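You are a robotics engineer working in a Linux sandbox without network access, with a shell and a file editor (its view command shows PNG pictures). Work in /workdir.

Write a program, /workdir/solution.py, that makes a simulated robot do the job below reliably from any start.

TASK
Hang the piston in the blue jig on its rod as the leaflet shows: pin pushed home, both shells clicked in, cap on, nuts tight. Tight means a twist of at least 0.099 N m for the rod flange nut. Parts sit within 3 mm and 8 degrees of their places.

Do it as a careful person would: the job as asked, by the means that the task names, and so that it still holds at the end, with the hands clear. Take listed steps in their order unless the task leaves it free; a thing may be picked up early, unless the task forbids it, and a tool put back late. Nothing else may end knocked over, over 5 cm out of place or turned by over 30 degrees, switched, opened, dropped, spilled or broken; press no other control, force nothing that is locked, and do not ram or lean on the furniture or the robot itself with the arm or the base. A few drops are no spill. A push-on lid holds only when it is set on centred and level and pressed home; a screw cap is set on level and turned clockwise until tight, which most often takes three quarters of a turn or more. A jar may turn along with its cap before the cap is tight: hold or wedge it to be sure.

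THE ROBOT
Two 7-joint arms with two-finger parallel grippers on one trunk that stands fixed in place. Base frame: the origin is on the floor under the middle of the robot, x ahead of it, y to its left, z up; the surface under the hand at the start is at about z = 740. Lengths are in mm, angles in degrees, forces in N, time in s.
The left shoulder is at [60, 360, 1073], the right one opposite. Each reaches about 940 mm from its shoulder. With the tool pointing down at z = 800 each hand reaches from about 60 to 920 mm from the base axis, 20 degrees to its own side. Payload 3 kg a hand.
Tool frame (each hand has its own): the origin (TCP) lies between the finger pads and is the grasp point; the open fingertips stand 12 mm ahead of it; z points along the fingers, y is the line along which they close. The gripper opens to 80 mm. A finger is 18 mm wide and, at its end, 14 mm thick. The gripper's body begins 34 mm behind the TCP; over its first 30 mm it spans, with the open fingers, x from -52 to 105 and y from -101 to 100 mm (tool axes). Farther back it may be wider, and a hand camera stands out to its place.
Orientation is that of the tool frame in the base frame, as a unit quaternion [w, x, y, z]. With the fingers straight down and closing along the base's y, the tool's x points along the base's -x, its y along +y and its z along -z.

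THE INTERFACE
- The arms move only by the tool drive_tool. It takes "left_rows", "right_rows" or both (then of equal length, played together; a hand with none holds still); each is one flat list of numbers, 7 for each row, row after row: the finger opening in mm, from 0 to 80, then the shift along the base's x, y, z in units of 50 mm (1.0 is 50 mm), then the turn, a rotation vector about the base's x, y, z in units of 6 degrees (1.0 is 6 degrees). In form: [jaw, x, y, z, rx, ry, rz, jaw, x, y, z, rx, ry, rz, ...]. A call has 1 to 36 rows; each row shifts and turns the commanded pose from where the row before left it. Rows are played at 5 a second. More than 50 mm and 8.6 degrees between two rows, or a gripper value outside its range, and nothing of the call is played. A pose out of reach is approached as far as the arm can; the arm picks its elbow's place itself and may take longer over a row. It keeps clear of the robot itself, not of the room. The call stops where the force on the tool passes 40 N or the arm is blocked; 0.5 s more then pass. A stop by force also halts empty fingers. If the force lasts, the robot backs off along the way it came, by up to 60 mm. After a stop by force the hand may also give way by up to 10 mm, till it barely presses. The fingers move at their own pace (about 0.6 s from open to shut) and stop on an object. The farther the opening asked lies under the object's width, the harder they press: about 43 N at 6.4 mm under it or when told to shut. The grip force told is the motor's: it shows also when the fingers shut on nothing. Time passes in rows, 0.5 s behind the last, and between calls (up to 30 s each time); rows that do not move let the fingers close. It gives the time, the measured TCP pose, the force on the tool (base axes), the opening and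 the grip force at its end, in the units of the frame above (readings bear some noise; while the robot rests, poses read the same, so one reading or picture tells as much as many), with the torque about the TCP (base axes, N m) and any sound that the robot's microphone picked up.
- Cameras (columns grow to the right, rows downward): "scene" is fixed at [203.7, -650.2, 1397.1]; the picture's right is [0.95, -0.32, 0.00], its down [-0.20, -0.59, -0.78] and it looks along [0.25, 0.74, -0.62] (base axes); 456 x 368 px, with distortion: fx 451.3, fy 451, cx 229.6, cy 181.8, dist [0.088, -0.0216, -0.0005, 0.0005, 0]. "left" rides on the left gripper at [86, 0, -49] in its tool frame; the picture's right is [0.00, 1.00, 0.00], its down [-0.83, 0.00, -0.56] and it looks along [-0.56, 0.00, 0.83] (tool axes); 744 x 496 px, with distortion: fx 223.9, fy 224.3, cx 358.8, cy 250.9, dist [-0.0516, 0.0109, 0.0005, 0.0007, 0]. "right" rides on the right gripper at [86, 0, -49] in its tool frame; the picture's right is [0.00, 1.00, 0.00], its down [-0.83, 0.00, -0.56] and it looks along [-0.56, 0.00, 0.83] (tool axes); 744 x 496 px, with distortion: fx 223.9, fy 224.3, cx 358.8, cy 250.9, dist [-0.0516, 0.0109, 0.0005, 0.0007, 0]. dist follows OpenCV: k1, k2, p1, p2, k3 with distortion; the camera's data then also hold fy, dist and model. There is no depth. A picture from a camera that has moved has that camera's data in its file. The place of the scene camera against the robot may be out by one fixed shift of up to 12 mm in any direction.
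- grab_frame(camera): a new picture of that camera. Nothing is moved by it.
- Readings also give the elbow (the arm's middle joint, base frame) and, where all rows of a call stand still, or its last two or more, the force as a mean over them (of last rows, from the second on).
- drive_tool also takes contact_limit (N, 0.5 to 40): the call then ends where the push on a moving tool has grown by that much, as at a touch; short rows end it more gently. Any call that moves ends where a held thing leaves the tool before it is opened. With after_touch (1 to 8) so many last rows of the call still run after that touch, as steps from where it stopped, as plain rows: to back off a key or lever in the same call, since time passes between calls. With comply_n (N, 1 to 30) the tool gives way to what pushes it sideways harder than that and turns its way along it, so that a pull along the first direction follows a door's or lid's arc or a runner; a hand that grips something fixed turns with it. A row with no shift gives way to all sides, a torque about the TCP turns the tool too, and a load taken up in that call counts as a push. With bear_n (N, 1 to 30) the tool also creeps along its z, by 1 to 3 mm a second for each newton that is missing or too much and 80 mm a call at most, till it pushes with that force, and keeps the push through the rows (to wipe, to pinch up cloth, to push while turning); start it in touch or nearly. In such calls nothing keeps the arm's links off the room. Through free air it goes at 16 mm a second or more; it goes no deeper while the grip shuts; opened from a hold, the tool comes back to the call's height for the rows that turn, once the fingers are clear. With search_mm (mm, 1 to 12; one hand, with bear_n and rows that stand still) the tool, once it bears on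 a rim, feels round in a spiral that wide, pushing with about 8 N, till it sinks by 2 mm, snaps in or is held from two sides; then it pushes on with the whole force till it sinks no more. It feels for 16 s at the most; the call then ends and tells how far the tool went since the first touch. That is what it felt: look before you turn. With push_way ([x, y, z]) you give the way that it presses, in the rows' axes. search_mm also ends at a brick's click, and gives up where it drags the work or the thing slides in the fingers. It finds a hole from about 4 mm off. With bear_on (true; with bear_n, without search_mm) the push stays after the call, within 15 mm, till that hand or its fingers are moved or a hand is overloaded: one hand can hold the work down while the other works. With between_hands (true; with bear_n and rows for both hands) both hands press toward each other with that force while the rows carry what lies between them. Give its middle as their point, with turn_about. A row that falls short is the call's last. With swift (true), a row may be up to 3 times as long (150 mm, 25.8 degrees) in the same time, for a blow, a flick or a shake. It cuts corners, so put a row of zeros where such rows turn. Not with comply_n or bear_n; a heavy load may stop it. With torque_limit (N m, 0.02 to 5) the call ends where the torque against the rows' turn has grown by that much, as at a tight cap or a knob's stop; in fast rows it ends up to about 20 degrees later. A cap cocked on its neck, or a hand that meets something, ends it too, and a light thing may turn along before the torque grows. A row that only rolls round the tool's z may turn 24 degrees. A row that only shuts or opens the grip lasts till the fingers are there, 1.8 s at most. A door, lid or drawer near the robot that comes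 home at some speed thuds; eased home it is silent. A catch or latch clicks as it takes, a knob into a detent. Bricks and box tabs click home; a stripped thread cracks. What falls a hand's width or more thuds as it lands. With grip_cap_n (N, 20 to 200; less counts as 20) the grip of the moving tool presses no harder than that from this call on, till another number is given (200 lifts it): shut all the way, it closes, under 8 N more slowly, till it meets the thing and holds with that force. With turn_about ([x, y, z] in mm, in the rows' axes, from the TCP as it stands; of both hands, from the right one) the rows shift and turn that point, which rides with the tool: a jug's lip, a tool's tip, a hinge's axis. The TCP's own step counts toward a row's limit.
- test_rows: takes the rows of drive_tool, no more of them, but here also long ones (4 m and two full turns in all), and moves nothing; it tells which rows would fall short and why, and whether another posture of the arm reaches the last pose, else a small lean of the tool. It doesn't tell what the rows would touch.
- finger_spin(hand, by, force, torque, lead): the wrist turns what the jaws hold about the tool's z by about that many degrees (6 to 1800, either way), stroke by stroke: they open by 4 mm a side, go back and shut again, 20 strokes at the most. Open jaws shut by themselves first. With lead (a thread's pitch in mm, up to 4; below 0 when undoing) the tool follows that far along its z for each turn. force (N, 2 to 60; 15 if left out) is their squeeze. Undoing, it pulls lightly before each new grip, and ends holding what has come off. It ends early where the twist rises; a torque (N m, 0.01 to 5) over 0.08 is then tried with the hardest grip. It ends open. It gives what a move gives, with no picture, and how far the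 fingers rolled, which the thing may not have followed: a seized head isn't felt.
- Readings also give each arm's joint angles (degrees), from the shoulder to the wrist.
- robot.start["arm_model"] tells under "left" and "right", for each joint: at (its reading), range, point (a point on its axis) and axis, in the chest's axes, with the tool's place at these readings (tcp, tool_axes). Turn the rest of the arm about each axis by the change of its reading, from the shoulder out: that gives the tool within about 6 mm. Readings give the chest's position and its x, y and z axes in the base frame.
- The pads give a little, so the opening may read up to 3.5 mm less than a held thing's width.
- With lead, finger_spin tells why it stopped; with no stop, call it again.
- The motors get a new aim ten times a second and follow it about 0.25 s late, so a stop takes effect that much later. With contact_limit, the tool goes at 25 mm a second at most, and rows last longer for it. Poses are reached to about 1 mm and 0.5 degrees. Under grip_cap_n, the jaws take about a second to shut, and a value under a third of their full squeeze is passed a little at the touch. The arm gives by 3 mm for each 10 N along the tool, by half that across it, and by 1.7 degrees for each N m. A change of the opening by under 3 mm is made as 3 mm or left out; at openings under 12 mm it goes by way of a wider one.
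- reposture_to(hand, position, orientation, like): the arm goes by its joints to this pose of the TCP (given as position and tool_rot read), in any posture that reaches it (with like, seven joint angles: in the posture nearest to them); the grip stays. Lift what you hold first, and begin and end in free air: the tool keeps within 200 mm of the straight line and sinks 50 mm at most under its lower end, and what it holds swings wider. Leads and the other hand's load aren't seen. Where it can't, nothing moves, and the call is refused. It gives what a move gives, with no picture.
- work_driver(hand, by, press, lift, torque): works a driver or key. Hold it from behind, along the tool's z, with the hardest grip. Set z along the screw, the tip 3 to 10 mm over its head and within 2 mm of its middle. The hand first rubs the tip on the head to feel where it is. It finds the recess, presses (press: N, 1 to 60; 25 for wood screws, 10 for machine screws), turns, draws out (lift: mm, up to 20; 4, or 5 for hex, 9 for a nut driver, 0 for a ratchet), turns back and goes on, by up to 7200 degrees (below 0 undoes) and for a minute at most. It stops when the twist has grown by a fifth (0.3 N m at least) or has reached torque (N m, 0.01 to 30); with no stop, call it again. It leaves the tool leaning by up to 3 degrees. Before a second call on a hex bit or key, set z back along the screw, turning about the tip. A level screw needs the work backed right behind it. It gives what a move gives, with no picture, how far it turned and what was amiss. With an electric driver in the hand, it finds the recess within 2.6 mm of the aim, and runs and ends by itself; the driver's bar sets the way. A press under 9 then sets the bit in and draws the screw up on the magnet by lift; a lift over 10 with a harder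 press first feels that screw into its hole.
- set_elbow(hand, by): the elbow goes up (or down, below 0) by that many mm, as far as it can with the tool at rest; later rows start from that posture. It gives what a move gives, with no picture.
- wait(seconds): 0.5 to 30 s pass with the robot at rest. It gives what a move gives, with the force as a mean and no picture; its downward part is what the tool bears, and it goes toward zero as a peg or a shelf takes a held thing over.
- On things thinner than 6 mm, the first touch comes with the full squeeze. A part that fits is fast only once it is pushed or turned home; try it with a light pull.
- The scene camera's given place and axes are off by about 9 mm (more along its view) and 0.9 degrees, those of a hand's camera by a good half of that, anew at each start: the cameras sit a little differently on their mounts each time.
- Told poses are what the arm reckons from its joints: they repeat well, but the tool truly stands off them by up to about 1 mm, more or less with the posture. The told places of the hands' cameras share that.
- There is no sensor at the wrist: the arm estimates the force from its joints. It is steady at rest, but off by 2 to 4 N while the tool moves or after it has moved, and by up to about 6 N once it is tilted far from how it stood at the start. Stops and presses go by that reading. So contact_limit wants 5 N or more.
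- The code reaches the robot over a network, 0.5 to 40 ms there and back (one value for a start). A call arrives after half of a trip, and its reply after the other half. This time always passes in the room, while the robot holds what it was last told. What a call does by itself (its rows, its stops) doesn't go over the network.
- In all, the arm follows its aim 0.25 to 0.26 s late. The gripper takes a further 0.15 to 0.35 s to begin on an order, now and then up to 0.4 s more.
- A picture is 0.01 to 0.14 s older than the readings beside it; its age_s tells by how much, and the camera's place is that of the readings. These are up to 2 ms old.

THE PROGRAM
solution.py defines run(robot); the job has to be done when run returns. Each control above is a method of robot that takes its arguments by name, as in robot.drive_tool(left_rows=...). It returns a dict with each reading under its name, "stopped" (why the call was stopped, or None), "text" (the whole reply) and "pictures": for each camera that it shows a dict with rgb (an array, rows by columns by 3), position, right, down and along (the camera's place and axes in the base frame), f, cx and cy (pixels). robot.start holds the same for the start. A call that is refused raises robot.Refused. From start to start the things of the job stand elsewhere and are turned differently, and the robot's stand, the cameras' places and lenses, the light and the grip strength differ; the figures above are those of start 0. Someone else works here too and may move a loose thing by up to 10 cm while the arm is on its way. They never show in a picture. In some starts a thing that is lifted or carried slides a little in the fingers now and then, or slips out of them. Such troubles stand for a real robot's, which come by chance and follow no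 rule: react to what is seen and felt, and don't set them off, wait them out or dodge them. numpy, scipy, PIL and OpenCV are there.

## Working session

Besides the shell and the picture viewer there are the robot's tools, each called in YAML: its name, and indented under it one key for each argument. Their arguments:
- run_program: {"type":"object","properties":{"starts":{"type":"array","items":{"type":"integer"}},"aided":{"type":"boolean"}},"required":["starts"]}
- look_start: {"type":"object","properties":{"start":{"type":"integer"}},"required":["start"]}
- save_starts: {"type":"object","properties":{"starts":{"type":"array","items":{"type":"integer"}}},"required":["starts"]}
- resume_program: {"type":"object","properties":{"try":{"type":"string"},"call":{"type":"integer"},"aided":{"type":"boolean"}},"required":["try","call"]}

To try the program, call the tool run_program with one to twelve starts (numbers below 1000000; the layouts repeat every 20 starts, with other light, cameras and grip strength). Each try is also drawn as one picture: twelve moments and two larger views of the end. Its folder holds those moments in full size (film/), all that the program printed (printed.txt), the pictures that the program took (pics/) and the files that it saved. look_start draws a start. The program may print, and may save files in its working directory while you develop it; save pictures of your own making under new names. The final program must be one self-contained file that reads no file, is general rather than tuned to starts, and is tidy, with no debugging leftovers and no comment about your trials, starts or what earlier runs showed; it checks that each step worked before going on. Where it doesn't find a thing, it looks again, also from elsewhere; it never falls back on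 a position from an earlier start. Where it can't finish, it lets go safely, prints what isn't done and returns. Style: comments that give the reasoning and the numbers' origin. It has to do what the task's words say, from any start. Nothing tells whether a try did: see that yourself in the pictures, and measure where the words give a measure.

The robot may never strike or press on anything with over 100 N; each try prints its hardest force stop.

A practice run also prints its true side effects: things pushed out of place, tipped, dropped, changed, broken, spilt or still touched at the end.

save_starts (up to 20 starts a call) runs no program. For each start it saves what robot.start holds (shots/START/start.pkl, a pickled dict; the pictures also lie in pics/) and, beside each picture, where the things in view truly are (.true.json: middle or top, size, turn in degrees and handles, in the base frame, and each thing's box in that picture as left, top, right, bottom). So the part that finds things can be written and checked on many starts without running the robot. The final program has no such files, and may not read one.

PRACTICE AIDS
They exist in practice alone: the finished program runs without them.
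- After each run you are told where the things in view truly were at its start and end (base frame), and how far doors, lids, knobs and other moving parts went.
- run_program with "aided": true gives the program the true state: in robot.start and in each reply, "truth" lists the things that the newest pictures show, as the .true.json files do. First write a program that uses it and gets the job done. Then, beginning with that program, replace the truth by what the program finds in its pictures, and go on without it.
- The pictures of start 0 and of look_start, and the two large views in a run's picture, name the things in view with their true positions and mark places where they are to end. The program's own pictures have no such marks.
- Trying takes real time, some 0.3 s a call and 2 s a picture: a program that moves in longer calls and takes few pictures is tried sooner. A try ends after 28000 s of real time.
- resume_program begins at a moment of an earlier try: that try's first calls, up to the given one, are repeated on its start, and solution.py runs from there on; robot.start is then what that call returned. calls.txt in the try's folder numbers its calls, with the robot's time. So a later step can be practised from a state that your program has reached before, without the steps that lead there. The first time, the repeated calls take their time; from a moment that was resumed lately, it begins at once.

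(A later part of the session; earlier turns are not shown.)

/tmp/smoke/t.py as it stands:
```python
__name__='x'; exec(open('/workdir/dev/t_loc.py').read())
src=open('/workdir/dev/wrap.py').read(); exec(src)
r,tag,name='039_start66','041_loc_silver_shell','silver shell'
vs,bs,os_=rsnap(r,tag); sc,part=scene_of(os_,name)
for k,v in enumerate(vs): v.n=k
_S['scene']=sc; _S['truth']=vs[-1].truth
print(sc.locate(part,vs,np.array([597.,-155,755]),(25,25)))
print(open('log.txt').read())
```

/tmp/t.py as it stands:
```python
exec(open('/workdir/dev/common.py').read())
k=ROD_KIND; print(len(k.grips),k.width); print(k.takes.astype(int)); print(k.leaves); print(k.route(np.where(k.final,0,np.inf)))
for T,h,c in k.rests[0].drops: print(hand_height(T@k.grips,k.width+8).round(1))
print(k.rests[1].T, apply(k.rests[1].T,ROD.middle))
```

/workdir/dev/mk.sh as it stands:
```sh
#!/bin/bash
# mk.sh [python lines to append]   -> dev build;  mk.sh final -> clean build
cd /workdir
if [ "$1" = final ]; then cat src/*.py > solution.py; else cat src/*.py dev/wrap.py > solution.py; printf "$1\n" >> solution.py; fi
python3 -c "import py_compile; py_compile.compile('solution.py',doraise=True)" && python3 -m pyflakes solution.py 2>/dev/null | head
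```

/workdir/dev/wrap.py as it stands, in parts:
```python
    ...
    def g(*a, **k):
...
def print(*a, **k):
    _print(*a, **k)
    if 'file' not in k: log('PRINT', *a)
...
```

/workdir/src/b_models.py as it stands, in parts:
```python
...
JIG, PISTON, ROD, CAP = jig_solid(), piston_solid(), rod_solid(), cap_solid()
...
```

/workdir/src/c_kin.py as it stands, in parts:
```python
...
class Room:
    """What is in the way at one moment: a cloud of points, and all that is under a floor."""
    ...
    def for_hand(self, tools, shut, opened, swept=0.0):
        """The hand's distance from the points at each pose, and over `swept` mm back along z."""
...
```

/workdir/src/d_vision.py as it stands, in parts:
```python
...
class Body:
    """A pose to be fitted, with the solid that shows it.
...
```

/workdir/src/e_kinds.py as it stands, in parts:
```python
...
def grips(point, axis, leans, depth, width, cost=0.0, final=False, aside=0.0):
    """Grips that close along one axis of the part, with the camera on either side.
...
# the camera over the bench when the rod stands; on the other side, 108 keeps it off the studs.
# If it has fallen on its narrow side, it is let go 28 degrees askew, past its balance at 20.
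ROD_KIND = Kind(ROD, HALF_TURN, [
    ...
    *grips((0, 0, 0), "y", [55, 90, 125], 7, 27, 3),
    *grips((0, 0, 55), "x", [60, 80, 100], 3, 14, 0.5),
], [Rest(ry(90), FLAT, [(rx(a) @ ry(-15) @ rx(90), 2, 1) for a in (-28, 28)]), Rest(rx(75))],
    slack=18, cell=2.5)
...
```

```bash
cd /workdir; sed -i 's/rx(a) @ ry(-15) @ rx(90), 2, 1) for a in (-28, 28)/rx(a) @ ry(-15) @ rx(90), 3, 1) for a in (-26, 26)/; s/it is let go 28 degrees askew, past its balance at 20/it is let go 26 degrees askew, past its balance at 19/' src/e_kinds.py; python3 /tmp/t.py | head -12; python3 - <<'E'
exec(open('/workdir/dev/common.py').read())
for lean in (40,50,60,70,80,90,100,110):
    print(lean,[round(float(Room(-np.inf,[Body(ROD,np.eye(4))]).for_hand(g.T[None],200,200)[0]),1) for g in grips((0,0,55),"x",[lean],3,14)],[round(float(Room(-np.inf,[Body(ROD,np.eye(4))]).for_hand(g.T[None],32,32)[0]),1) for g in grips((0,0,55),"x",[lean],3,14)])
E
cat dev/res.py; sed -n 67,76p runs/042_start78/log.txt | cut -c1-160; ls runs/042_start78/*loc_rod*|head -4; sed -n 45,62p runs/042_start78/calls.txt
```

```text
22 [22.8 22.8 23.3 23.3 23.3 23.3 23.3 23.3 23.3 23.3 27.  27.  27.  27.  27.  27.  27.  27.  14.  14.  14.  14. ]
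[[1 0 1 0 1 0 1 0 1 0 0 0 1 0 1 0 1 0 0 0 0 0]
 [0 0 0 0 0 0 0 0 0 0 0 0 0 0 0 0 0 0 0 1 0 1]]
[[ 0.  0.  0.  0.  0.  0.  0.  0.  0.  0. inf inf  0.  0.  0.  0.  0.  0.  1.  1.  1.  1.]
 [inf inf inf inf inf inf inf inf inf inf inf inf inf inf inf inf inf inf  0.  0.  0.  0.]]
(array([10. , 21.5]), array([10., 10., 10., 10., 10., 10., 10., 10., 10., 10., inf, inf, 10., 10., 10., 10., 10., 10., 11., 11., 11., 11.]))
[   1.  -131.6    1.4 -134.4    1.4 -134.4    5.8 -135.5    5.8 -135.5  -20.5 -124.2    1.6 -134.3    5.8 -135.5    5.8 -135.5  -97.5  -97.5  -97.5  -97.5]
[ -42.8 -107.5  -43.6 -117.7  -43.6 -117.7  -48.4 -128.6  -48.4 -128.6  -76.7 -146.4  -76.7 -146.4  -62.8 -143.   -62.8 -143.  -143.     3.2 -143.     3.2]
[-107.5  -42.8 -117.7  -43.6 -117.7  -43.6 -128.6  -48.4 -128.6  -48.4 -146.4  -76.7 -146.4  -76.7 -143.   -62.8 -143.   -62.8 -143.     3.2 -143.     3.2]
[[ 1.    0.    0.    0.  ]
 [ 0.    0.26 -0.97 65.68]
 [ 0.    0.97  0.26 13.5 ]
40 [-4.5, -4.5] [-4.5, -4.5]
50 [-4.5, -4.5] [-4.5, -4.5]
60 [-4.5, -0.5] [-4.5, -0.5]
70 [1.2, 8.2] [1.2, 6.0]
80 [9.0, 2.0] [6.9, 2.0]
90 [2.0, -4.5] [2.0, -4.5]
100 [-4.5, -4.5] [-4.5, -4.5]
110 [-4.5, -4.5] [-4.5, -4.5]
# res.py RUN SNAP STEP LOOSE LAST -> a line for mk.sh that restores the state for resume_program
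import sys,pickle,glob,numpy as np
r,snap,step,loose,last=sys.argv[1:6]; d=glob.glob(f'/workdir/runs/{r}*')[0]
S=pickle.load(open(sorted(glob.glob(f'{d}/s{snap}*.pkl'))[0],'rb')); M={}
for f in sorted(glob.glob(d+'/v*.pkl')): p=pickle.load(open(f,'rb')); M[p['side']]=p['mount']
def plain(x):
    if isinstance(x,np.ndarray): return x.tolist()
    if isinstance(x,np.generic): return x.item()
    if isinstance(x,(list,tuple)): return [plain(y) for y in x]
    if isinstance(x,dict): return {k:plain(v) for k,v in x.items()}
    return x
st=pickle.load(open('/workdir/shots/0/start.pkl','rb'))
R=dict(bodies=[b for b in S['others']+S['bodies'] if not b[2]],mounts=M,step=int(step),loose=loose.split(','),last=eval(last),arm_model=st['arm_model'],chest={k:st[k] for k in st if k.startswith('chest')})
print("RESUME='%s'"%pickle.dumps(plain(R)).hex())
 PICK rod left grip 2 open 69 cost 17.4 [577.3, 213.4, 755.8] tilt 18 yaw -173
  #52 t96 l drive [591.0, 215.1, 798.7] w 69.0 F [0.2, -1.4, 0.6] J [-20, 40, 35, 112, -20, 53, -147]    
  #53 t99 l drive{'contact_limit': 8.0} [577.7, 213.5, 755.5] w 69.0 F [1.3, -2.2, -0.1] J [-18, 44, 33, 114, -22, 48, -145]    
  #54 t100 l drive [577.9, 213.7, 755.6] w 22.4 F [0.7, -2.2, 0.1] J [-19, 44, 33, 114, -22, 48, -145]    
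  #55 t101 l drive [577.4, 213.9, 799.8] w 22.4 F [0.9, -1.3, -3.8] J [-21, 38, 36, 115, -20, 52, -146]    
 CHOSE to fit the rod: left #0 cost 3.3 [645.6, 51.1, 845.8] tilt 72 yaw -180 
 #56 t104 l drive [578.3, 214.3, 1000.3] w 22.4 F [1.1, -1.9, -2.9] J [-29, 17, 46, 111, -5, 74, -154]    
 #57 t105 l repos [580.1, 205.0, 999.7] w 0.0 F [-0.3, -2.7, -0.7] J [-27, 16, 46, 112, -8, 71, -148] like [9, 23, 27, 100, -42, 82, -102] stopped (left hand): 
PRINT Setback: the rod slipped out of the fingers
=== fit_rod
runs/042_start78/s013_loc_rod.pkl
runs/042_start78/s015_loc_rod.pkl
runs/042_start78/s018_loc_rod.pkl
runs/042_start78/s028_loc_rod.pkl
45 83.8 s reposture_to
46 85.8 s reposture_to
47 87.2 s reposture_to
48 88.5 s reposture_to
49 88.5 s grab_frame
50 91.0 s drive_tool
51 91.0 s grab_frame
52 95.8 s drive_tool
53 98.8 s drive_tool
54 100.3 s drive_tool
55 101.2 s drive_tool
56 104.2 s drive_tool
57 105.2 s reposture_to
58 106.8 s drive_tool
59 108.5 s reposture_to
60 110.2 s reposture_to
61 111.9 s reposture_to
62 113.6 s reposture_to
```

```bash
cd /workdir; sed -i 's/"x", \[60, 80, 100\], 3, 14, 0.5/"x", [70, 80], 3, 14, 0.5/' src/e_kinds.py; python3 /tmp/t.py | head -5; dev/mk.sh "TRIES=6;STEPS=1\n$(python3 dev/res.py 042_start78 013_loc_second 2 'rod,cap,pin,copper shell,silver shell,first nut,second nut' "{'rod':(580,205,990)}")"; tail -2 solution.py | cut -c1-80; cd /tmp/smoke && python3 t.py | tail -2
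```

```text
26 [22.8 22.8 23.3 23.3 23.3 23.3 23.3 23.3 23.3 23.3 27.  27.  27.  27.  27.  27.  27.  27.  14.  14.  14.  14.  14.  14.  14.  14. ]
[[1 0 1 0 1 0 1 0 1 0 0 0 1 0 1 0 1 0 0 0 0 0 0 0 0 0]
 [0 0 0 0 0 0 0 0 0 0 0 0 0 0 0 0 0 0 0 0 0 1 0 1 0 1]]
[[ 0.  0.  0.  0.  0.  0.  0.  0.  0.  0. inf inf  0.  0.  0.  0.  0.  0. inf inf inf inf  1.  1.  1.  1.]
 [inf inf inf inf inf inf inf inf inf inf inf inf inf inf inf inf inf inf inf inf  0.  0.  0.  0.  0.  0.]]
TRIES=6;STEPS=1
RESUME='8004953d640000000000007d94288c06626f64696573945d94285d94288c036a6967945d
PRINT 0.4184605984996594
```

```bash
cd /workdir; sed -i 's/"x", \[70, 80\], 3, 14, 0.5/"x", [80], 3, 14, 0.5/' src/e_kinds.py; dev/mk.sh "TRIES=6;STEPS=1\n$(python3 dev/res.py 042_start78 013_loc_second 2 'rod,cap,pin,copper shell,silver shell,first nut,second nut' "{'rod':(580,205,990)}")"; python3 -c "import ast;ast.parse(open('/workdir/solution.py').read())"
```

```text
(no output)
```

resume_program:
  try: "042_start78"
  call: 57
  aided: true

```text
start 78: the program ran to its end; ended at 279 s after 113 calls; force stops 4, the hardest at 58 N; side effects: none; picture: runs/043_start78/film.png
truly, at the start (base frame, mm): short connecting rod middle [583.0, 198.0, 751.0], turned -167.0 degrees; short wrist pin middle [703.0, -117.0, 757.0], turned -92.0 degrees; rod cap middle [748.0, 237.0, 754.0], turned 24.0 degrees; copper bearing shell middle [530.0, 58.0, 749.0], turned 98.0 degrees; silver bearing shell middle [760.0, 127.0, 749.0], turned 101.0 degrees; rod flange nut middle [546.0, 3.0, 746.0], turned 82.0 degrees; rod flange nut middle [532.0, -42.0, 746.0], turned 2.0 degrees; shell board middle [701.0, -157.0, 751.0], turned 178.0 degrees; new piston middle [650.0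, 50.0, 779.0], turned -180.0 degrees; scrap tray middle [680.0, -380.0, 755.0], turned -90.0 degrees; leaflet middle [916.0, 8.0, 873.0], turned -94.0 degrees
truly, at the end (base frame, mm): short connecting rod middle [673.0, 62.0, 856.0], turned 14.0 degrees; short wrist pin middle [703.0, -117.0, 757.0], turned -92.0 degrees; rod cap middle [748.0, 237.0, 754.0], turned 24.0 degrees; copper bearing shell middle [530.0, 58.0, 749.0], turned 98.0 degrees; silver bearing shell middle [760.0, 127.0, 749.0], turned 101.0 degrees; rod flange nut middle [546.0, 3.0, 746.0], turned 82.0 degrees; rod flange nut middle [532.0, -42.0, 746.0], turned 2.0 degrees; hex key middle [500.0, -785.0, 788.0], turned -90.0 degrees; pump cover middle [500.0, -645.0, 755.0], turned -90.0 degrees; key block middle [500.0, -785.0, 760.0], turned -90.0 degrees; wear plate middle [500.0, -495.0, 743.0], turned -90.0 degrees; cover screw middle [612.0, -710.0, 766.0], turned -90.0 degrees; cover screw middle [612.0, -780.0, 766.0], turned -90.0 degrees; gear block middle [640.0, -745.0, 755.0], turned -90.0 degrees; new gear middle [665.0, -717.0, 783.0], turned -90.0 degrees; new gear middle [665.0, -773.0, 783.0], turned -90.0 degrees
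Setback: the rod does not stand in the piston
Setback: the right arm fell short
Setback: the right arm was stopped (stopped in row 1 (right hand): the force on the tool passed its limit at 46 N (t)
Setback: the right arm was stopped (stopped in row 1 (right hand): the force on the tool passed its limit at 54 N (t)
Setback: the right arm was stopped (stopped in row 1 (right hand): the force on the tool passed its limit at 58 N (t)
Setback: the right arm was stopped (stopped in row 1 (right hand): the force on the tool passed its limit at 51 N (t)
Not done: stand the rod in the piston
calls 111 views 19 time 279 cpu 39
```

```bash
cd /workdir; cut -c1-200 runs/043_start78/log.txt | sed 's/J \[[^]]*\]//' | grep -v "repos \[" | head -130
```

```text
=== fit_rod
 LOOK_AROUND
  #1 t107 l drive [580.2, 206.9, 999.1] w 79.9 F [0.2, -1.3, -0.5]    {'heard': 'thud'} 
  #2 t108 r drive [300.2, -659.6, 990.4] w 79.9 F [-0.4, 1.1, -2.5]     
  view 1
  view 2
  view 3
 locate rod half (150, 150): [581.0, 222.6, 771.1] up [0.0, 0.97, 0.26] score 0.61  TRUE-est [1.0, -0.6, -0.1] tilt 75 yaw 78.0 (cpu 5s)
 APPROACH rod to_go [13.3 24.8]
  #13 t127 r drive [300.2, -659.6, 990.4] w 31.4 F [0.2, 1.6, -2.7]     
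  view 4
  view 5
  locate rod half (25, 25): [580.9, 223.7, 771.1] up [0.0, 0.97, 0.26] score 0.64  TRUE-est [1.1, -1.7, -0.1] tilt 75 yaw 78.0 (cpu 5s)
 PICK rod right grip 10 open 32 cost 23.4 [567.4, 226.5, 770.5] tilt 25 yaw 168
  #28 t149 r drive [547.9, 230.2, 811.5] w 31.4 F [-1.2, 0.5, -1.9]     
  #29 t152 r drive{'contact_limit': 8.0} [567.0, 226.5, 770.4] w 31.4 F [-2.3, 2.6, -0.4]     
  #30 t154 r drive [567.5, 226.5, 770.2] w 13.9 F [-2.5, 1.5, -0.4]     
  #31 t155 r drive [567.5, 226.8, 815.3] w 13.9 F [-1.3, 2.7, -3.9]     
 PUT DOWN rod
  drop cost 14.4 at [414.5, 193.6, 759.8] tool tilt 36 yaw -168 up [-1.0, 0.0, 0.0] 
  #32 t158 r drive [467.2, 201.6, 820.2] w 13.9 F [-0.5, 3.3, -4.9]     
  view 6
  slid? 0.65 [-0.3, 0.1, 0.3] -0.0
  refit rod held score 0.65 moved [-0.1, 0.1, 0.1] [-0.1, -0.2, -0.2] at [481.4, 204.1, 820.1] TRUE-est [0.6, -2.1, 0.9] tilt 77 yaw 90.0
  #34 t161 r drive [466.5, 201.9, 802.1] w 13.9 F [-1.6, 3.5, -2.9]     
  #35 t163 r drive{'contact_limit': 8.0} [467.3, 200.9, 774.5] w 13.9 F [-1.1, 2.0, -3.5]     
  #36 t164 r drive [467.3, 202.0, 775.1] w 22.1 F [-1.1, 1.6, -0.4]     
  #37 t165 r drive [447.4, 219.1, 811.7] w 22.1 F [-0.9, 1.7, -0.4]     
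 APPROACH rod to_go [13.3 24.8]
  #38 t166 r drive [447.5, 219.1, 811.6] w 40.9 F [-0.6, 1.5, -0.4]     
  view 7
  #41 t170 r drive [490.0, 201.5, 799.3] w 40.9 F [-1.1, 3.4, 0.1]     
  view 8
  locate rod half (25, 25): [475.2, 229.9, 751.0] up [-1.0, 0.0, 0.0] score 0.68  TRUE-est [0.8, -1.9, -0.0] tilt 90 yaw -160.0 (cpu 6s)
  view 9
  #45 t180 r drive [484.7, 232.3, 798.5] w 40.9 F [-3.1, 1.2, -1.0]     
  view 10
  locate rod half (25, 25): [475.0, 229.4, 751.0] up [-1.0, 0.0, 0.0] score 0.67  TRUE-est [1.0, -1.4, -0.0] tilt 90 yaw -160.0 (cpu 4s)
 PICK rod right grip 2 open 41 cost 11.9 [470.8, 228.0, 755.8] tilt 18 yaw -162
  #47 t185 r drive [484.7, 232.6, 798.9] w 40.9 F [-3.3, 1.2, -0.7]     
  #48 t188 r drive{'contact_limit': 8.0} [470.7, 227.5, 755.8] w 40.9 F [-2.3, 2.6, 0.9]     
  #49 t189 r drive [470.9, 227.4, 756.0] w 22.4 F [-3.0, 2.9, 0.6]     
  #50 t190 r drive [470.7, 226.9, 799.6] w 22.4 F [-2.4, -0.1, -4.8]     
 CHOSE to fit the rod: right #0 cost 3.0 [645.6, 51.1, 845.8] tilt 72 yaw -180 
 #51 t192 r drive [470.4, 227.3, 975.5] w 22.4 F [-1.2, 2.1, -5.5]     
 #56 t199 r drive [646.6, 54.7, 921.9] w 22.4 F [-1.8, 1.4, -2.3]     
 view 11
 #58 t200 r drive [646.2, 54.4, 937.1] w 22.4 F [-1.3, 3.0, -4.1]     
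 #61 t204 r drive [645.0, 51.8, 887.3] w 22.4 F [0.3, 0.8, -5.0]     
 view 12
 slid? 0.60 [2.5, 0.1, -1.3] 0.0
 refit rod held score 0.45 moved [0.1, -0.0, -0.0] [-0.1, 0.2, 0.0] at [650.0, 54.0, 892.1] TRUE-est [-0.0, -2.0, 2.9] tilt 0 yaw 1.0
 refit rod  score 0.64 moved [-0.4, 0.0, -0.0] [-0.0, -0.0, -0.1] at [649.8, 51.4, 808.5] TRUE-est [0.2, 0.6, 86.5] tilt 0 yaw 1.0
 refit piston  score 0.63 moved [0.1, -0.0, -0.0] [-0.0, 0.0, -0.1] at [649.9, 51.4, 779.0] TRUE-est [0.1, -1.4, 0.0] tilt 0 yaw -180.0
 #63 t211 r drive [645.2, 51.4, 887.0] w 22.4 F [0.3, 0.6, -5.3]     
 #64 t212 r drive{'contact_limit': 8.0} [645.2, 51.5, 877.5] w 22.4 F [0.7, 2.0, -3.8]     
 #65 t217 r drive{'contact_limit': 6} [644.7, 51.5, 865.7] w 22.4 F [0.2, 1.9, -4.4]     
 #66 t219 r drive{'contact_limit': 8.0} [645.1, 51.1, 843.1] w 22.4 F [-0.8, -0.5, -0.3]     
 #67 t221 r drive [645.0, 51.1, 843.1] w 30.4 F [-1.7, 0.9, -1.1]     
 #68 t222 r drive [602.1, 50.2, 855.1] w 30.4 F [-0.7, 2.1, -1.3]     
 view 13
 refit rod  score 0.32 moved [-0.9, 0.4, -0.0] [-0.1, -0.0, 1.1] at [649.0, 51.7, 851.4] TRUE-est [1.0, -0.7, -0.4] tilt 0 yaw 0.0
PRINT Setback: the rod does not stand in the piston
=== fit_rod
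 LOOK_AROUND
  #70 t225 r drive [602.3, 50.7, 855.3] w 79.9 F [-0.9, 2.1, -1.2]     
  #71 t226 r drive [601.8, 51.5, 905.5] w 79.9 F [-1.7, 1.2, -2.1]     
  view 14
  #78 t236 r drive [647.0, 41.4, 892.8] w 79.9 F [-1.8, 1.1, -0.2]     
  view 15
  #80 t237 r drive [646.8, 40.6, 939.2] w 79.9 F [-2.6, 1.8, -0.7]     
  #83 t242 r drive [659.0, 24.3, 898.0] w 79.9 F [-2.4, -0.2, 12.9]     
  #84 t243 r drive [658.8, 24.1, 897.8] w 79.9 F [-2.8, -2.6, 25.9]     
PRINT Setback: the right arm fell short
=== fit_rod
 LOOK_AROUND
  #85 t244 r drive [654.8, 25.4, 905.8] w 79.9 F [-1.6, 1.0, -1.3]     
  #86 t245 r drive [659.2, 24.0, 922.6] w 79.9 F [-1.1, 1.9, -1.1]     
  view 16
  #90 t250 r drive [653.6, 40.4, 914.2] w 79.9 F [-0.5, -5.1, 32.2]     
  #91 t251 r drive [655.6, 40.0, 912.3] w 79.9 F [-0.4, 2.0, -0.5]   stopped in row 1 (right hand): the force on the tool passed its limit at 46 N (the readings are fro
PRINT Setback: the right arm was stopped (stopped in row 1 (right hand): the force on the tool passed its limit at 46 N (t)
=== fit_rod
 LOOK_AROUND
  view 17
  #95 t257 r drive [653.4, 39.9, 914.1] w 79.9 F [0.8, -5.2, 31.1]     
  #96 t257 r drive [654.6, 41.3, 912.5] w 79.9 F [-1.0, 0.5, 0.4]   stopped in row 1 (right hand): the force on the tool passed its limit at 54 N (the readings are from
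PRINT Setback: the right arm was stopped (stopped in row 1 (right hand): the force on the tool passed its limit at 54 N (t)
=== fit_rod
 LOOK_AROUND
  view 18
  #100 t264 r drive [653.5, 40.8, 914.7] w 79.9 F [-2.6, -3.5, 31.0]     
  #101 t264 r drive [655.5, 41.7, 916.4] w 79.9 F [-0.2, 1.4, 3.0]   stopped in row 1 (right hand): the force on the tool passed its limit at 58 N (the readings are fro
PRINT Setback: the right arm was stopped (stopped in row 1 (right hand): the force on the tool passed its limit at 58 N (t)
=== fit_rod
 LOOK_AROUND
  view 19
  #105 t270 r drive [653.6, 40.7, 914.3] w 79.9 F [-0.6, -4.1, 30.7]     
  #106 t271 r drive [655.0, 41.0, 912.1] w 79.9 F [-1.8, 1.5, -1.9]   stopped in row 1 (right hand): the force on the tool passed its limit at 51 N (the readings are fr
PRINT Setback: the right arm was stopped (stopped in row 1 (right hand): the force on the tool passed its limit at 51 N (t)
=== stand_back
PRINT Not done: stand the rod in the piston
PRINT calls 111 views 19 time 279 cpu 39
```

View /workdir/runs/043_start78/film.png

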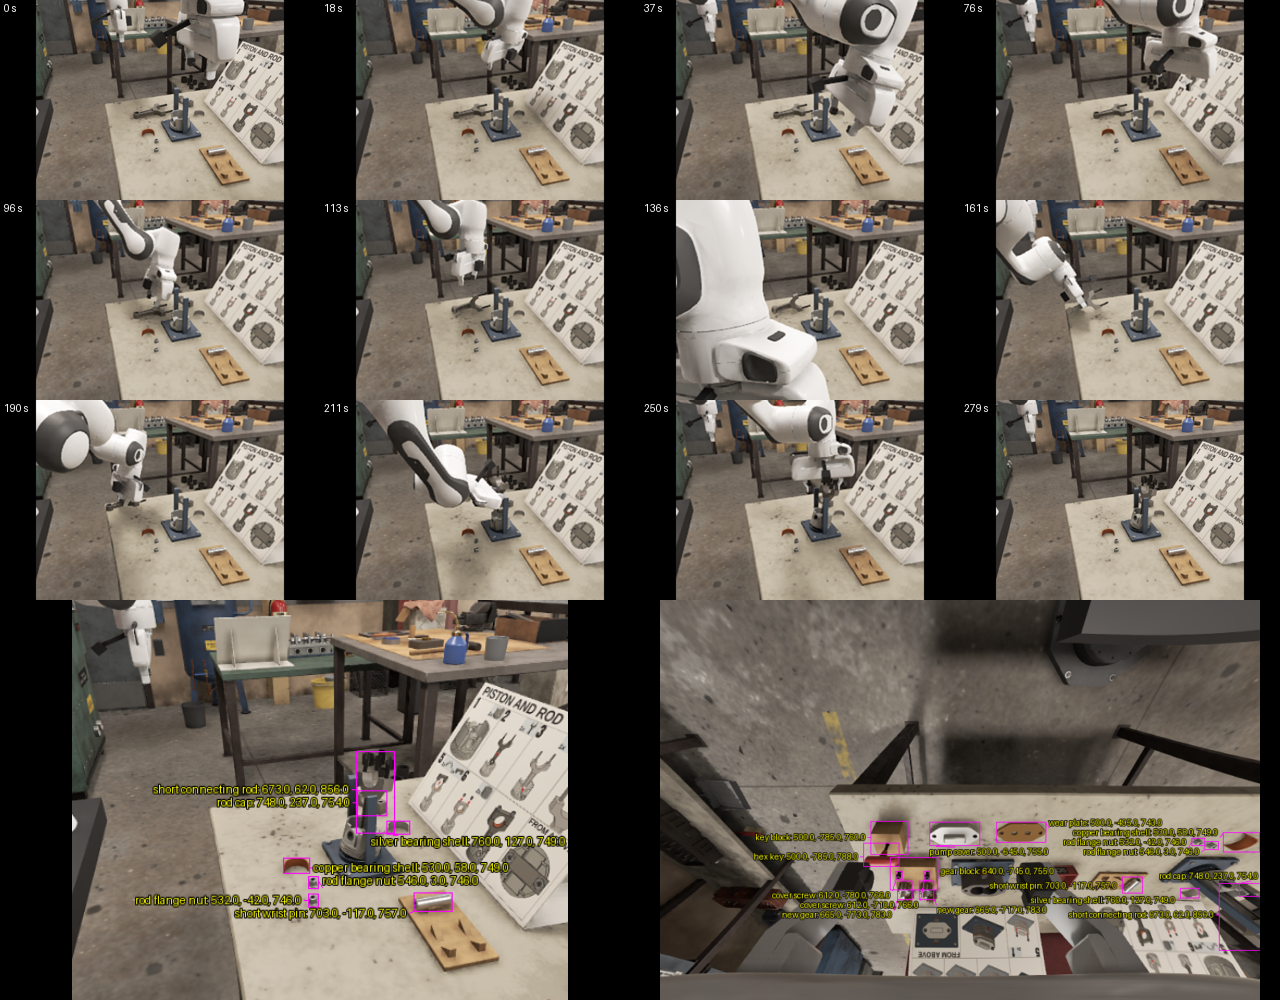

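```bash
cd /workdir; cat src/g_arm.py
```

```text
# ---------------------------------------------------------------------------------------------
# One arm
# ---------------------------------------------------------------------------------------------

TOUCH = 8.0     # a touch: the force reading wanders by up to 6 N when the tool is tilted


class Arm:
    """Moves in absolute poses. `aim` follows the commanded pose, from which rows are counted."""

    def __init__(self, robot, side, readings, sounds):
        self.robot, self.side, self.readings, self.sounds = robot, side, readings, sounds
        self.sign = 1 if side == "left" else -1
        chest = pose(readings["chest position"], squared(np.array(readings["chest axes"]).T))
        self.chain = Chain(readings["arm_model"][side], chest)
        self.mount = Body(None, np.eye(4), (6, 6, 6, 0.7, 0.7, 0.7))
        self.tool_in_camera = inv(told_camera(readings["pictures"][side])) @ self.tool
        self.aim, self.jaw, self.parked = self.tool, 80.0, False
        self.part, self.grip, self.held_width = None, None, 0.0
        self.way_out = None     # a free pose, while the hand is in among things

    @property
    def tool(self):
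        w, *xyz = self.readings[self.side + "_tool_rot"]
        R = Rotation.from_quat([*xyz, w]).as_matrix()
        return pose(self.readings[self.side + "_position"], R)

    @property
    def joints(self):
        return np.array(self.readings[self.side + "_joint angles"], float)

    @property
    def width(self):
        return float(self.readings[self.side + "_width"])

    def call(self, control, **arguments):
        """Run one of the robot's controls, and return why it stopped ("" if it did not)."""
        try:
            reply = getattr(self.robot, control)(**arguments)
        except self.robot.Refused as refusal:
            return f"refused: {refusal}"
        self.readings.update(reply)
        self.sounds.append(str(reply.get("heard", "")))
        stopped = reply["stopped"] or ""
        if self.part and ("left the tool" in stopped or self.width < self.held_width / 2):
            part, self.part, self.aim = self.part, None, self.tool
            part.lose(self.tool)
            raise Setback(f"the {part.name} slipped out of the fingers")
        return stopped

    def drive(self, row, count=1, **options):
        rows = [float(x) for x in (self.jaw, *row)] * count
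        return self.call("drive_tool", **{self.side + "_rows": rows}, **options)

    def look(self):
        picture = self.robot.grab_frame(camera=self.side)["pictures"][self.side]
        # The arm may still creep a little after a move; the picture's own data are the newest.
        return View(picture, told_camera(picture) @ self.tool_in_camera, self.width, self.mount)

    def set_jaw(self, opening):
        self.jaw = float(np.clip(opening, 0, 80))
        if abs(self.width - self.jaw) > 1.5 and self.drive(np.zeros(6)):
            self.aim = self.tool    # a stop by force halts the fingers too, short of their grip
            self.drive(np.zeros(6))

    def line(self, goal, step, **options):
        """Rows along the straight way to the goal; 8 degrees a row is just under the limit."""
        start = self.aim
        d, w = goal[:3, 3] - start[:3, 3], turn_of(goal @ inv(start))
        count = int(np.ceil(max(norm(d) / step, norm(w) / 8, 1)))
        self.aim = goal
        for done in range(0, count, 36):
            stopped = self.drive(np.r_[d / 50, w / 6] / count, min(36, count - done), **options)
            if "as much as was asked" in stopped:
                # After a touch the commanded pose lies on the line, as far along as the tool.
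                share = np.clip((self.tool[:3, 3] - start[:3, 3]) @ d / (d @ d + 1e-6), 0, 1)
                self.aim = pose(start[:3, 3] + share * d, turn(share * w) @ start[:3, :3])
                return True
            if stopped:
                self.aim = self.tool
                if "contact_limit" in options and "passed its limit" in stopped:
                    return True
                raise Setback(f"the {self.side} arm was stopped ({stopped[:80]})")
        return False

    def glide(self, goal):
        """Straight through free air. The arm lands within 1 mm; a wider miss is made good once."""
        for limit in (1.6, 4.0):
            self.line(goal, 25 if self.part else 40)
            if np.max(gap(self.tool, goal)) < limit:
                return
            self.aim = self.tool
        raise Setback(f"the {self.side} arm fell short")

    def creep(self, goal, force=TOUCH, step=4.0):
        """Slowly toward the goal; tell whether a touch of that force ended the move."""
        return self.line(goal, step, contact_limit=force)

    def swing(self, goal, posture):
        """By the joints; tell whether the robot found a way."""
        x, y, z, w = Rotation.from_matrix(goal[:3, :3]).as_quat().tolist()
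        stopped = self.call("reposture_to", hand=self.side, position=goal[:3, 3].tolist(),
                            orientation=[w, x, y, z], like=posture.tolist())
        there = not stopped and np.max(gap(self.tool, goal)) < 5
        self.aim = goal if there else self.tool
        return there

    def withdraw(self):
        if self.way_out is not None:
            goal, self.way_out = self.way_out, None
            self.glide(goal)

    def clearance(self, room, tools):
        """The least room that the hand and what it holds have at any of these poses."""
        least = min(room.for_hand(tools, self.width, self.width).min(),
                    hand_height(tools, self.width).min() - room.floor)
        if self.part:
            skin = apply(self.part.body.T, self.part.solid.skin[::3])
            least = min(least, room.for_balls(apply_all(tools, skin)).min())
        return least
```

```bash
cd /workdir; python3 dev/snap.py 043_start78 013_refit_rod; grep -h -B1 "=== fit_pin" runs/04[12]*/log.txt | grep "refit rod" | awk '{print $4}' | sort | tr '\n' ' '; sed -n 95,164p src/c_kin.py
```

```text
0.56 0.57 0.58 0.58 0.59 0.59 0.59 0.59 0.60 0.61 0.61 0.61 0.63 0.63 0.64 0.64 
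    def balls(self, q):
        """Centres and radii of balls that cover the forearm and the wrist."""
        T, points, axes = self.forward(q)
        elbow, wrist, tcp, back = points[:, 3], points[:, 4], T[:, :3, 3], -T[:, :3, 2]
        centres = [wrist + s * (elbow - wrist) for s in (0, 0.2, 0.4, 0.7, 1)]
        # The forearm holds the wrist by a plate, on the side that faces the other arm at the start.
        centres += [centre - 72 * np.sign(self.points[0, 1]) * axes[:, 5] for centre in centres[:2]]
        centres += [tcp + d * back for d in (130, 170, 210, 250)]
        return np.stack(centres, 1), np.array([55, 55, 60, 65, 75, 56, 50] + [50] * 4)


# ---------------------------------------------------------------------------------------------
# Room for the hand
# ---------------------------------------------------------------------------------------------

# The half of the hand at y >= 0 as boxes in the tool frame: a finger in three pieces (y from its
# pad), the gripper's body, the box on its back and the camera on its stalk.
HAND_LO = np.array([[-9, 0, -6], [-9.5, 6, -15], [-10.5, 9, -34],
                    [-25, 0, -135], [-52, 0, -95], [25, 0, -90]])
HAND_HI = np.array([[9, 14.4, 12.2], [9.5, 21, -6], [10.5, 26, -15],
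                    [25, 104, -34], [-25, 18, -42], [107, 25, -35]])
IS_FINGER = np.array([1, 1, 1, 0, 0, 0])
SPARE = 4.5 * (1 - IS_FINGER)       # the body is measured less well than the fingers
FAR = 40.0                          # clearances are not told apart beyond this


def hand_boxes(count, shut, opened):
    """The hand's boxes with the fingers anywhere between two openings, for `count` poses."""
    lo, hi = (np.tile(corner, (count, 1, 1)) for corner in (HAND_LO, HAND_HI))
    lo[..., 1] += np.outer(np.broadcast_to(shut, count) / 2, IS_FINGER)
    hi[..., 1] += np.outer(np.broadcast_to(opened, count) / 2, IS_FINGER)
    return lo, hi


def hand_height(tools, opened):
    """The z of the hand's lowest point at each tool pose."""
    lo, hi = hand_boxes(len(tools), 0, opened)
    up = tools[:, None, 2, :3].copy()
    up[..., 1] = -np.abs(up[..., 1])
    return (tools[:, None, 2, 3] + np.minimum(up * lo, up * hi).sum(2) - SPARE).min(1)


class Room:
    """What is in the way at one moment: a cloud of points, and all that is under a floor."""

    def __init__(self, floor, bodies):
        self.floor = floor
        self.points = np.vstack([apply(b.T, b.solid.skin) for b in bodies] + [[0, 0, -1000]])
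        self.tree = cKDTree(self.points)

    def for_hand(self, tools, shut, opened, swept=0.0):
        """The hand's distance from the points at each pose, and over `swept` mm back along z."""
        lo, hi = hand_boxes(len(tools), shut, opened)
        lo[..., 2] -= swept
        clear = np.full(len(tools), FAR)
        for i, tool in enumerate(tools):
            centre = apply(tool, (0, 0, -70 - swept / 2))
            near = self.tree.query_ball_point(centre, 125 + FAR + swept / 2)
            if near:
                P = (self.points[near] - tool[:3, 3]) @ tool[:3, :3]
                P[:, 1] = np.abs(P[:, 1])
                out = np.maximum(np.maximum(lo[i, :, None] - P, P - hi[i, :, None]), 0)
                clear[i] = min(FAR, (np.sqrt((out * out).sum(2).min(1)) - SPARE).min())
        return clear

    def for_balls(self, centres, radii=0.0):
        """Clearance of each set of balls (or points) from the points and the floor."""
        distance = self.tree.query(centres, distance_upper_bound=FAR + np.max(radii))[0]
        return np.minimum((np.minimum(distance, centres[..., 2] - self.floor) - radii).min(-1), FAR)
```

View /workdir/dev/v.png

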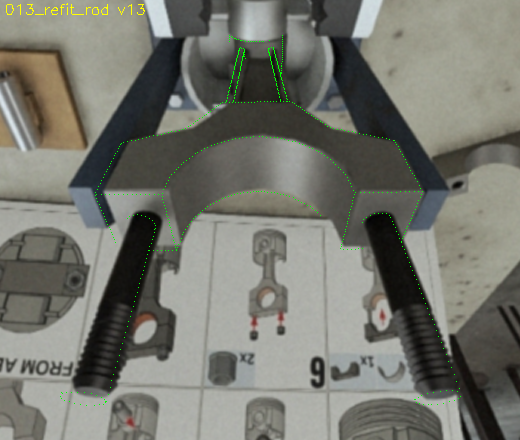

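```bash
cd /workdir && ls; wc -l src/*.py; cat dev/mk.sh
```

```text
__pycache__
dev
pics
runs
shots
solution.py
src
start0
   265 src/a_geom.py
   115 src/b_models.py
   164 src/c_kin.py
   403 src/d_vision.py
   162 src/e_kinds.py
   256 src/f_scene.py
   122 src/g_arm.py
   597 src/h_hands.py
   428 src/i_job.py
  2512 total
#!/bin/bash
# mk.sh [python lines to append]   -> dev build;  mk.sh final -> clean build
cd /workdir
if [ "$1" = final ]; then cat src/*.py > solution.py; else cat src/*.py dev/wrap.py > solution.py; printf "$1\n" >> solution.py; fi
python3 -c "import py_compile; py_compile.compile('solution.py',doraise=True)" && python3 -m pyflakes solution.py 2>/dev/null | head
```

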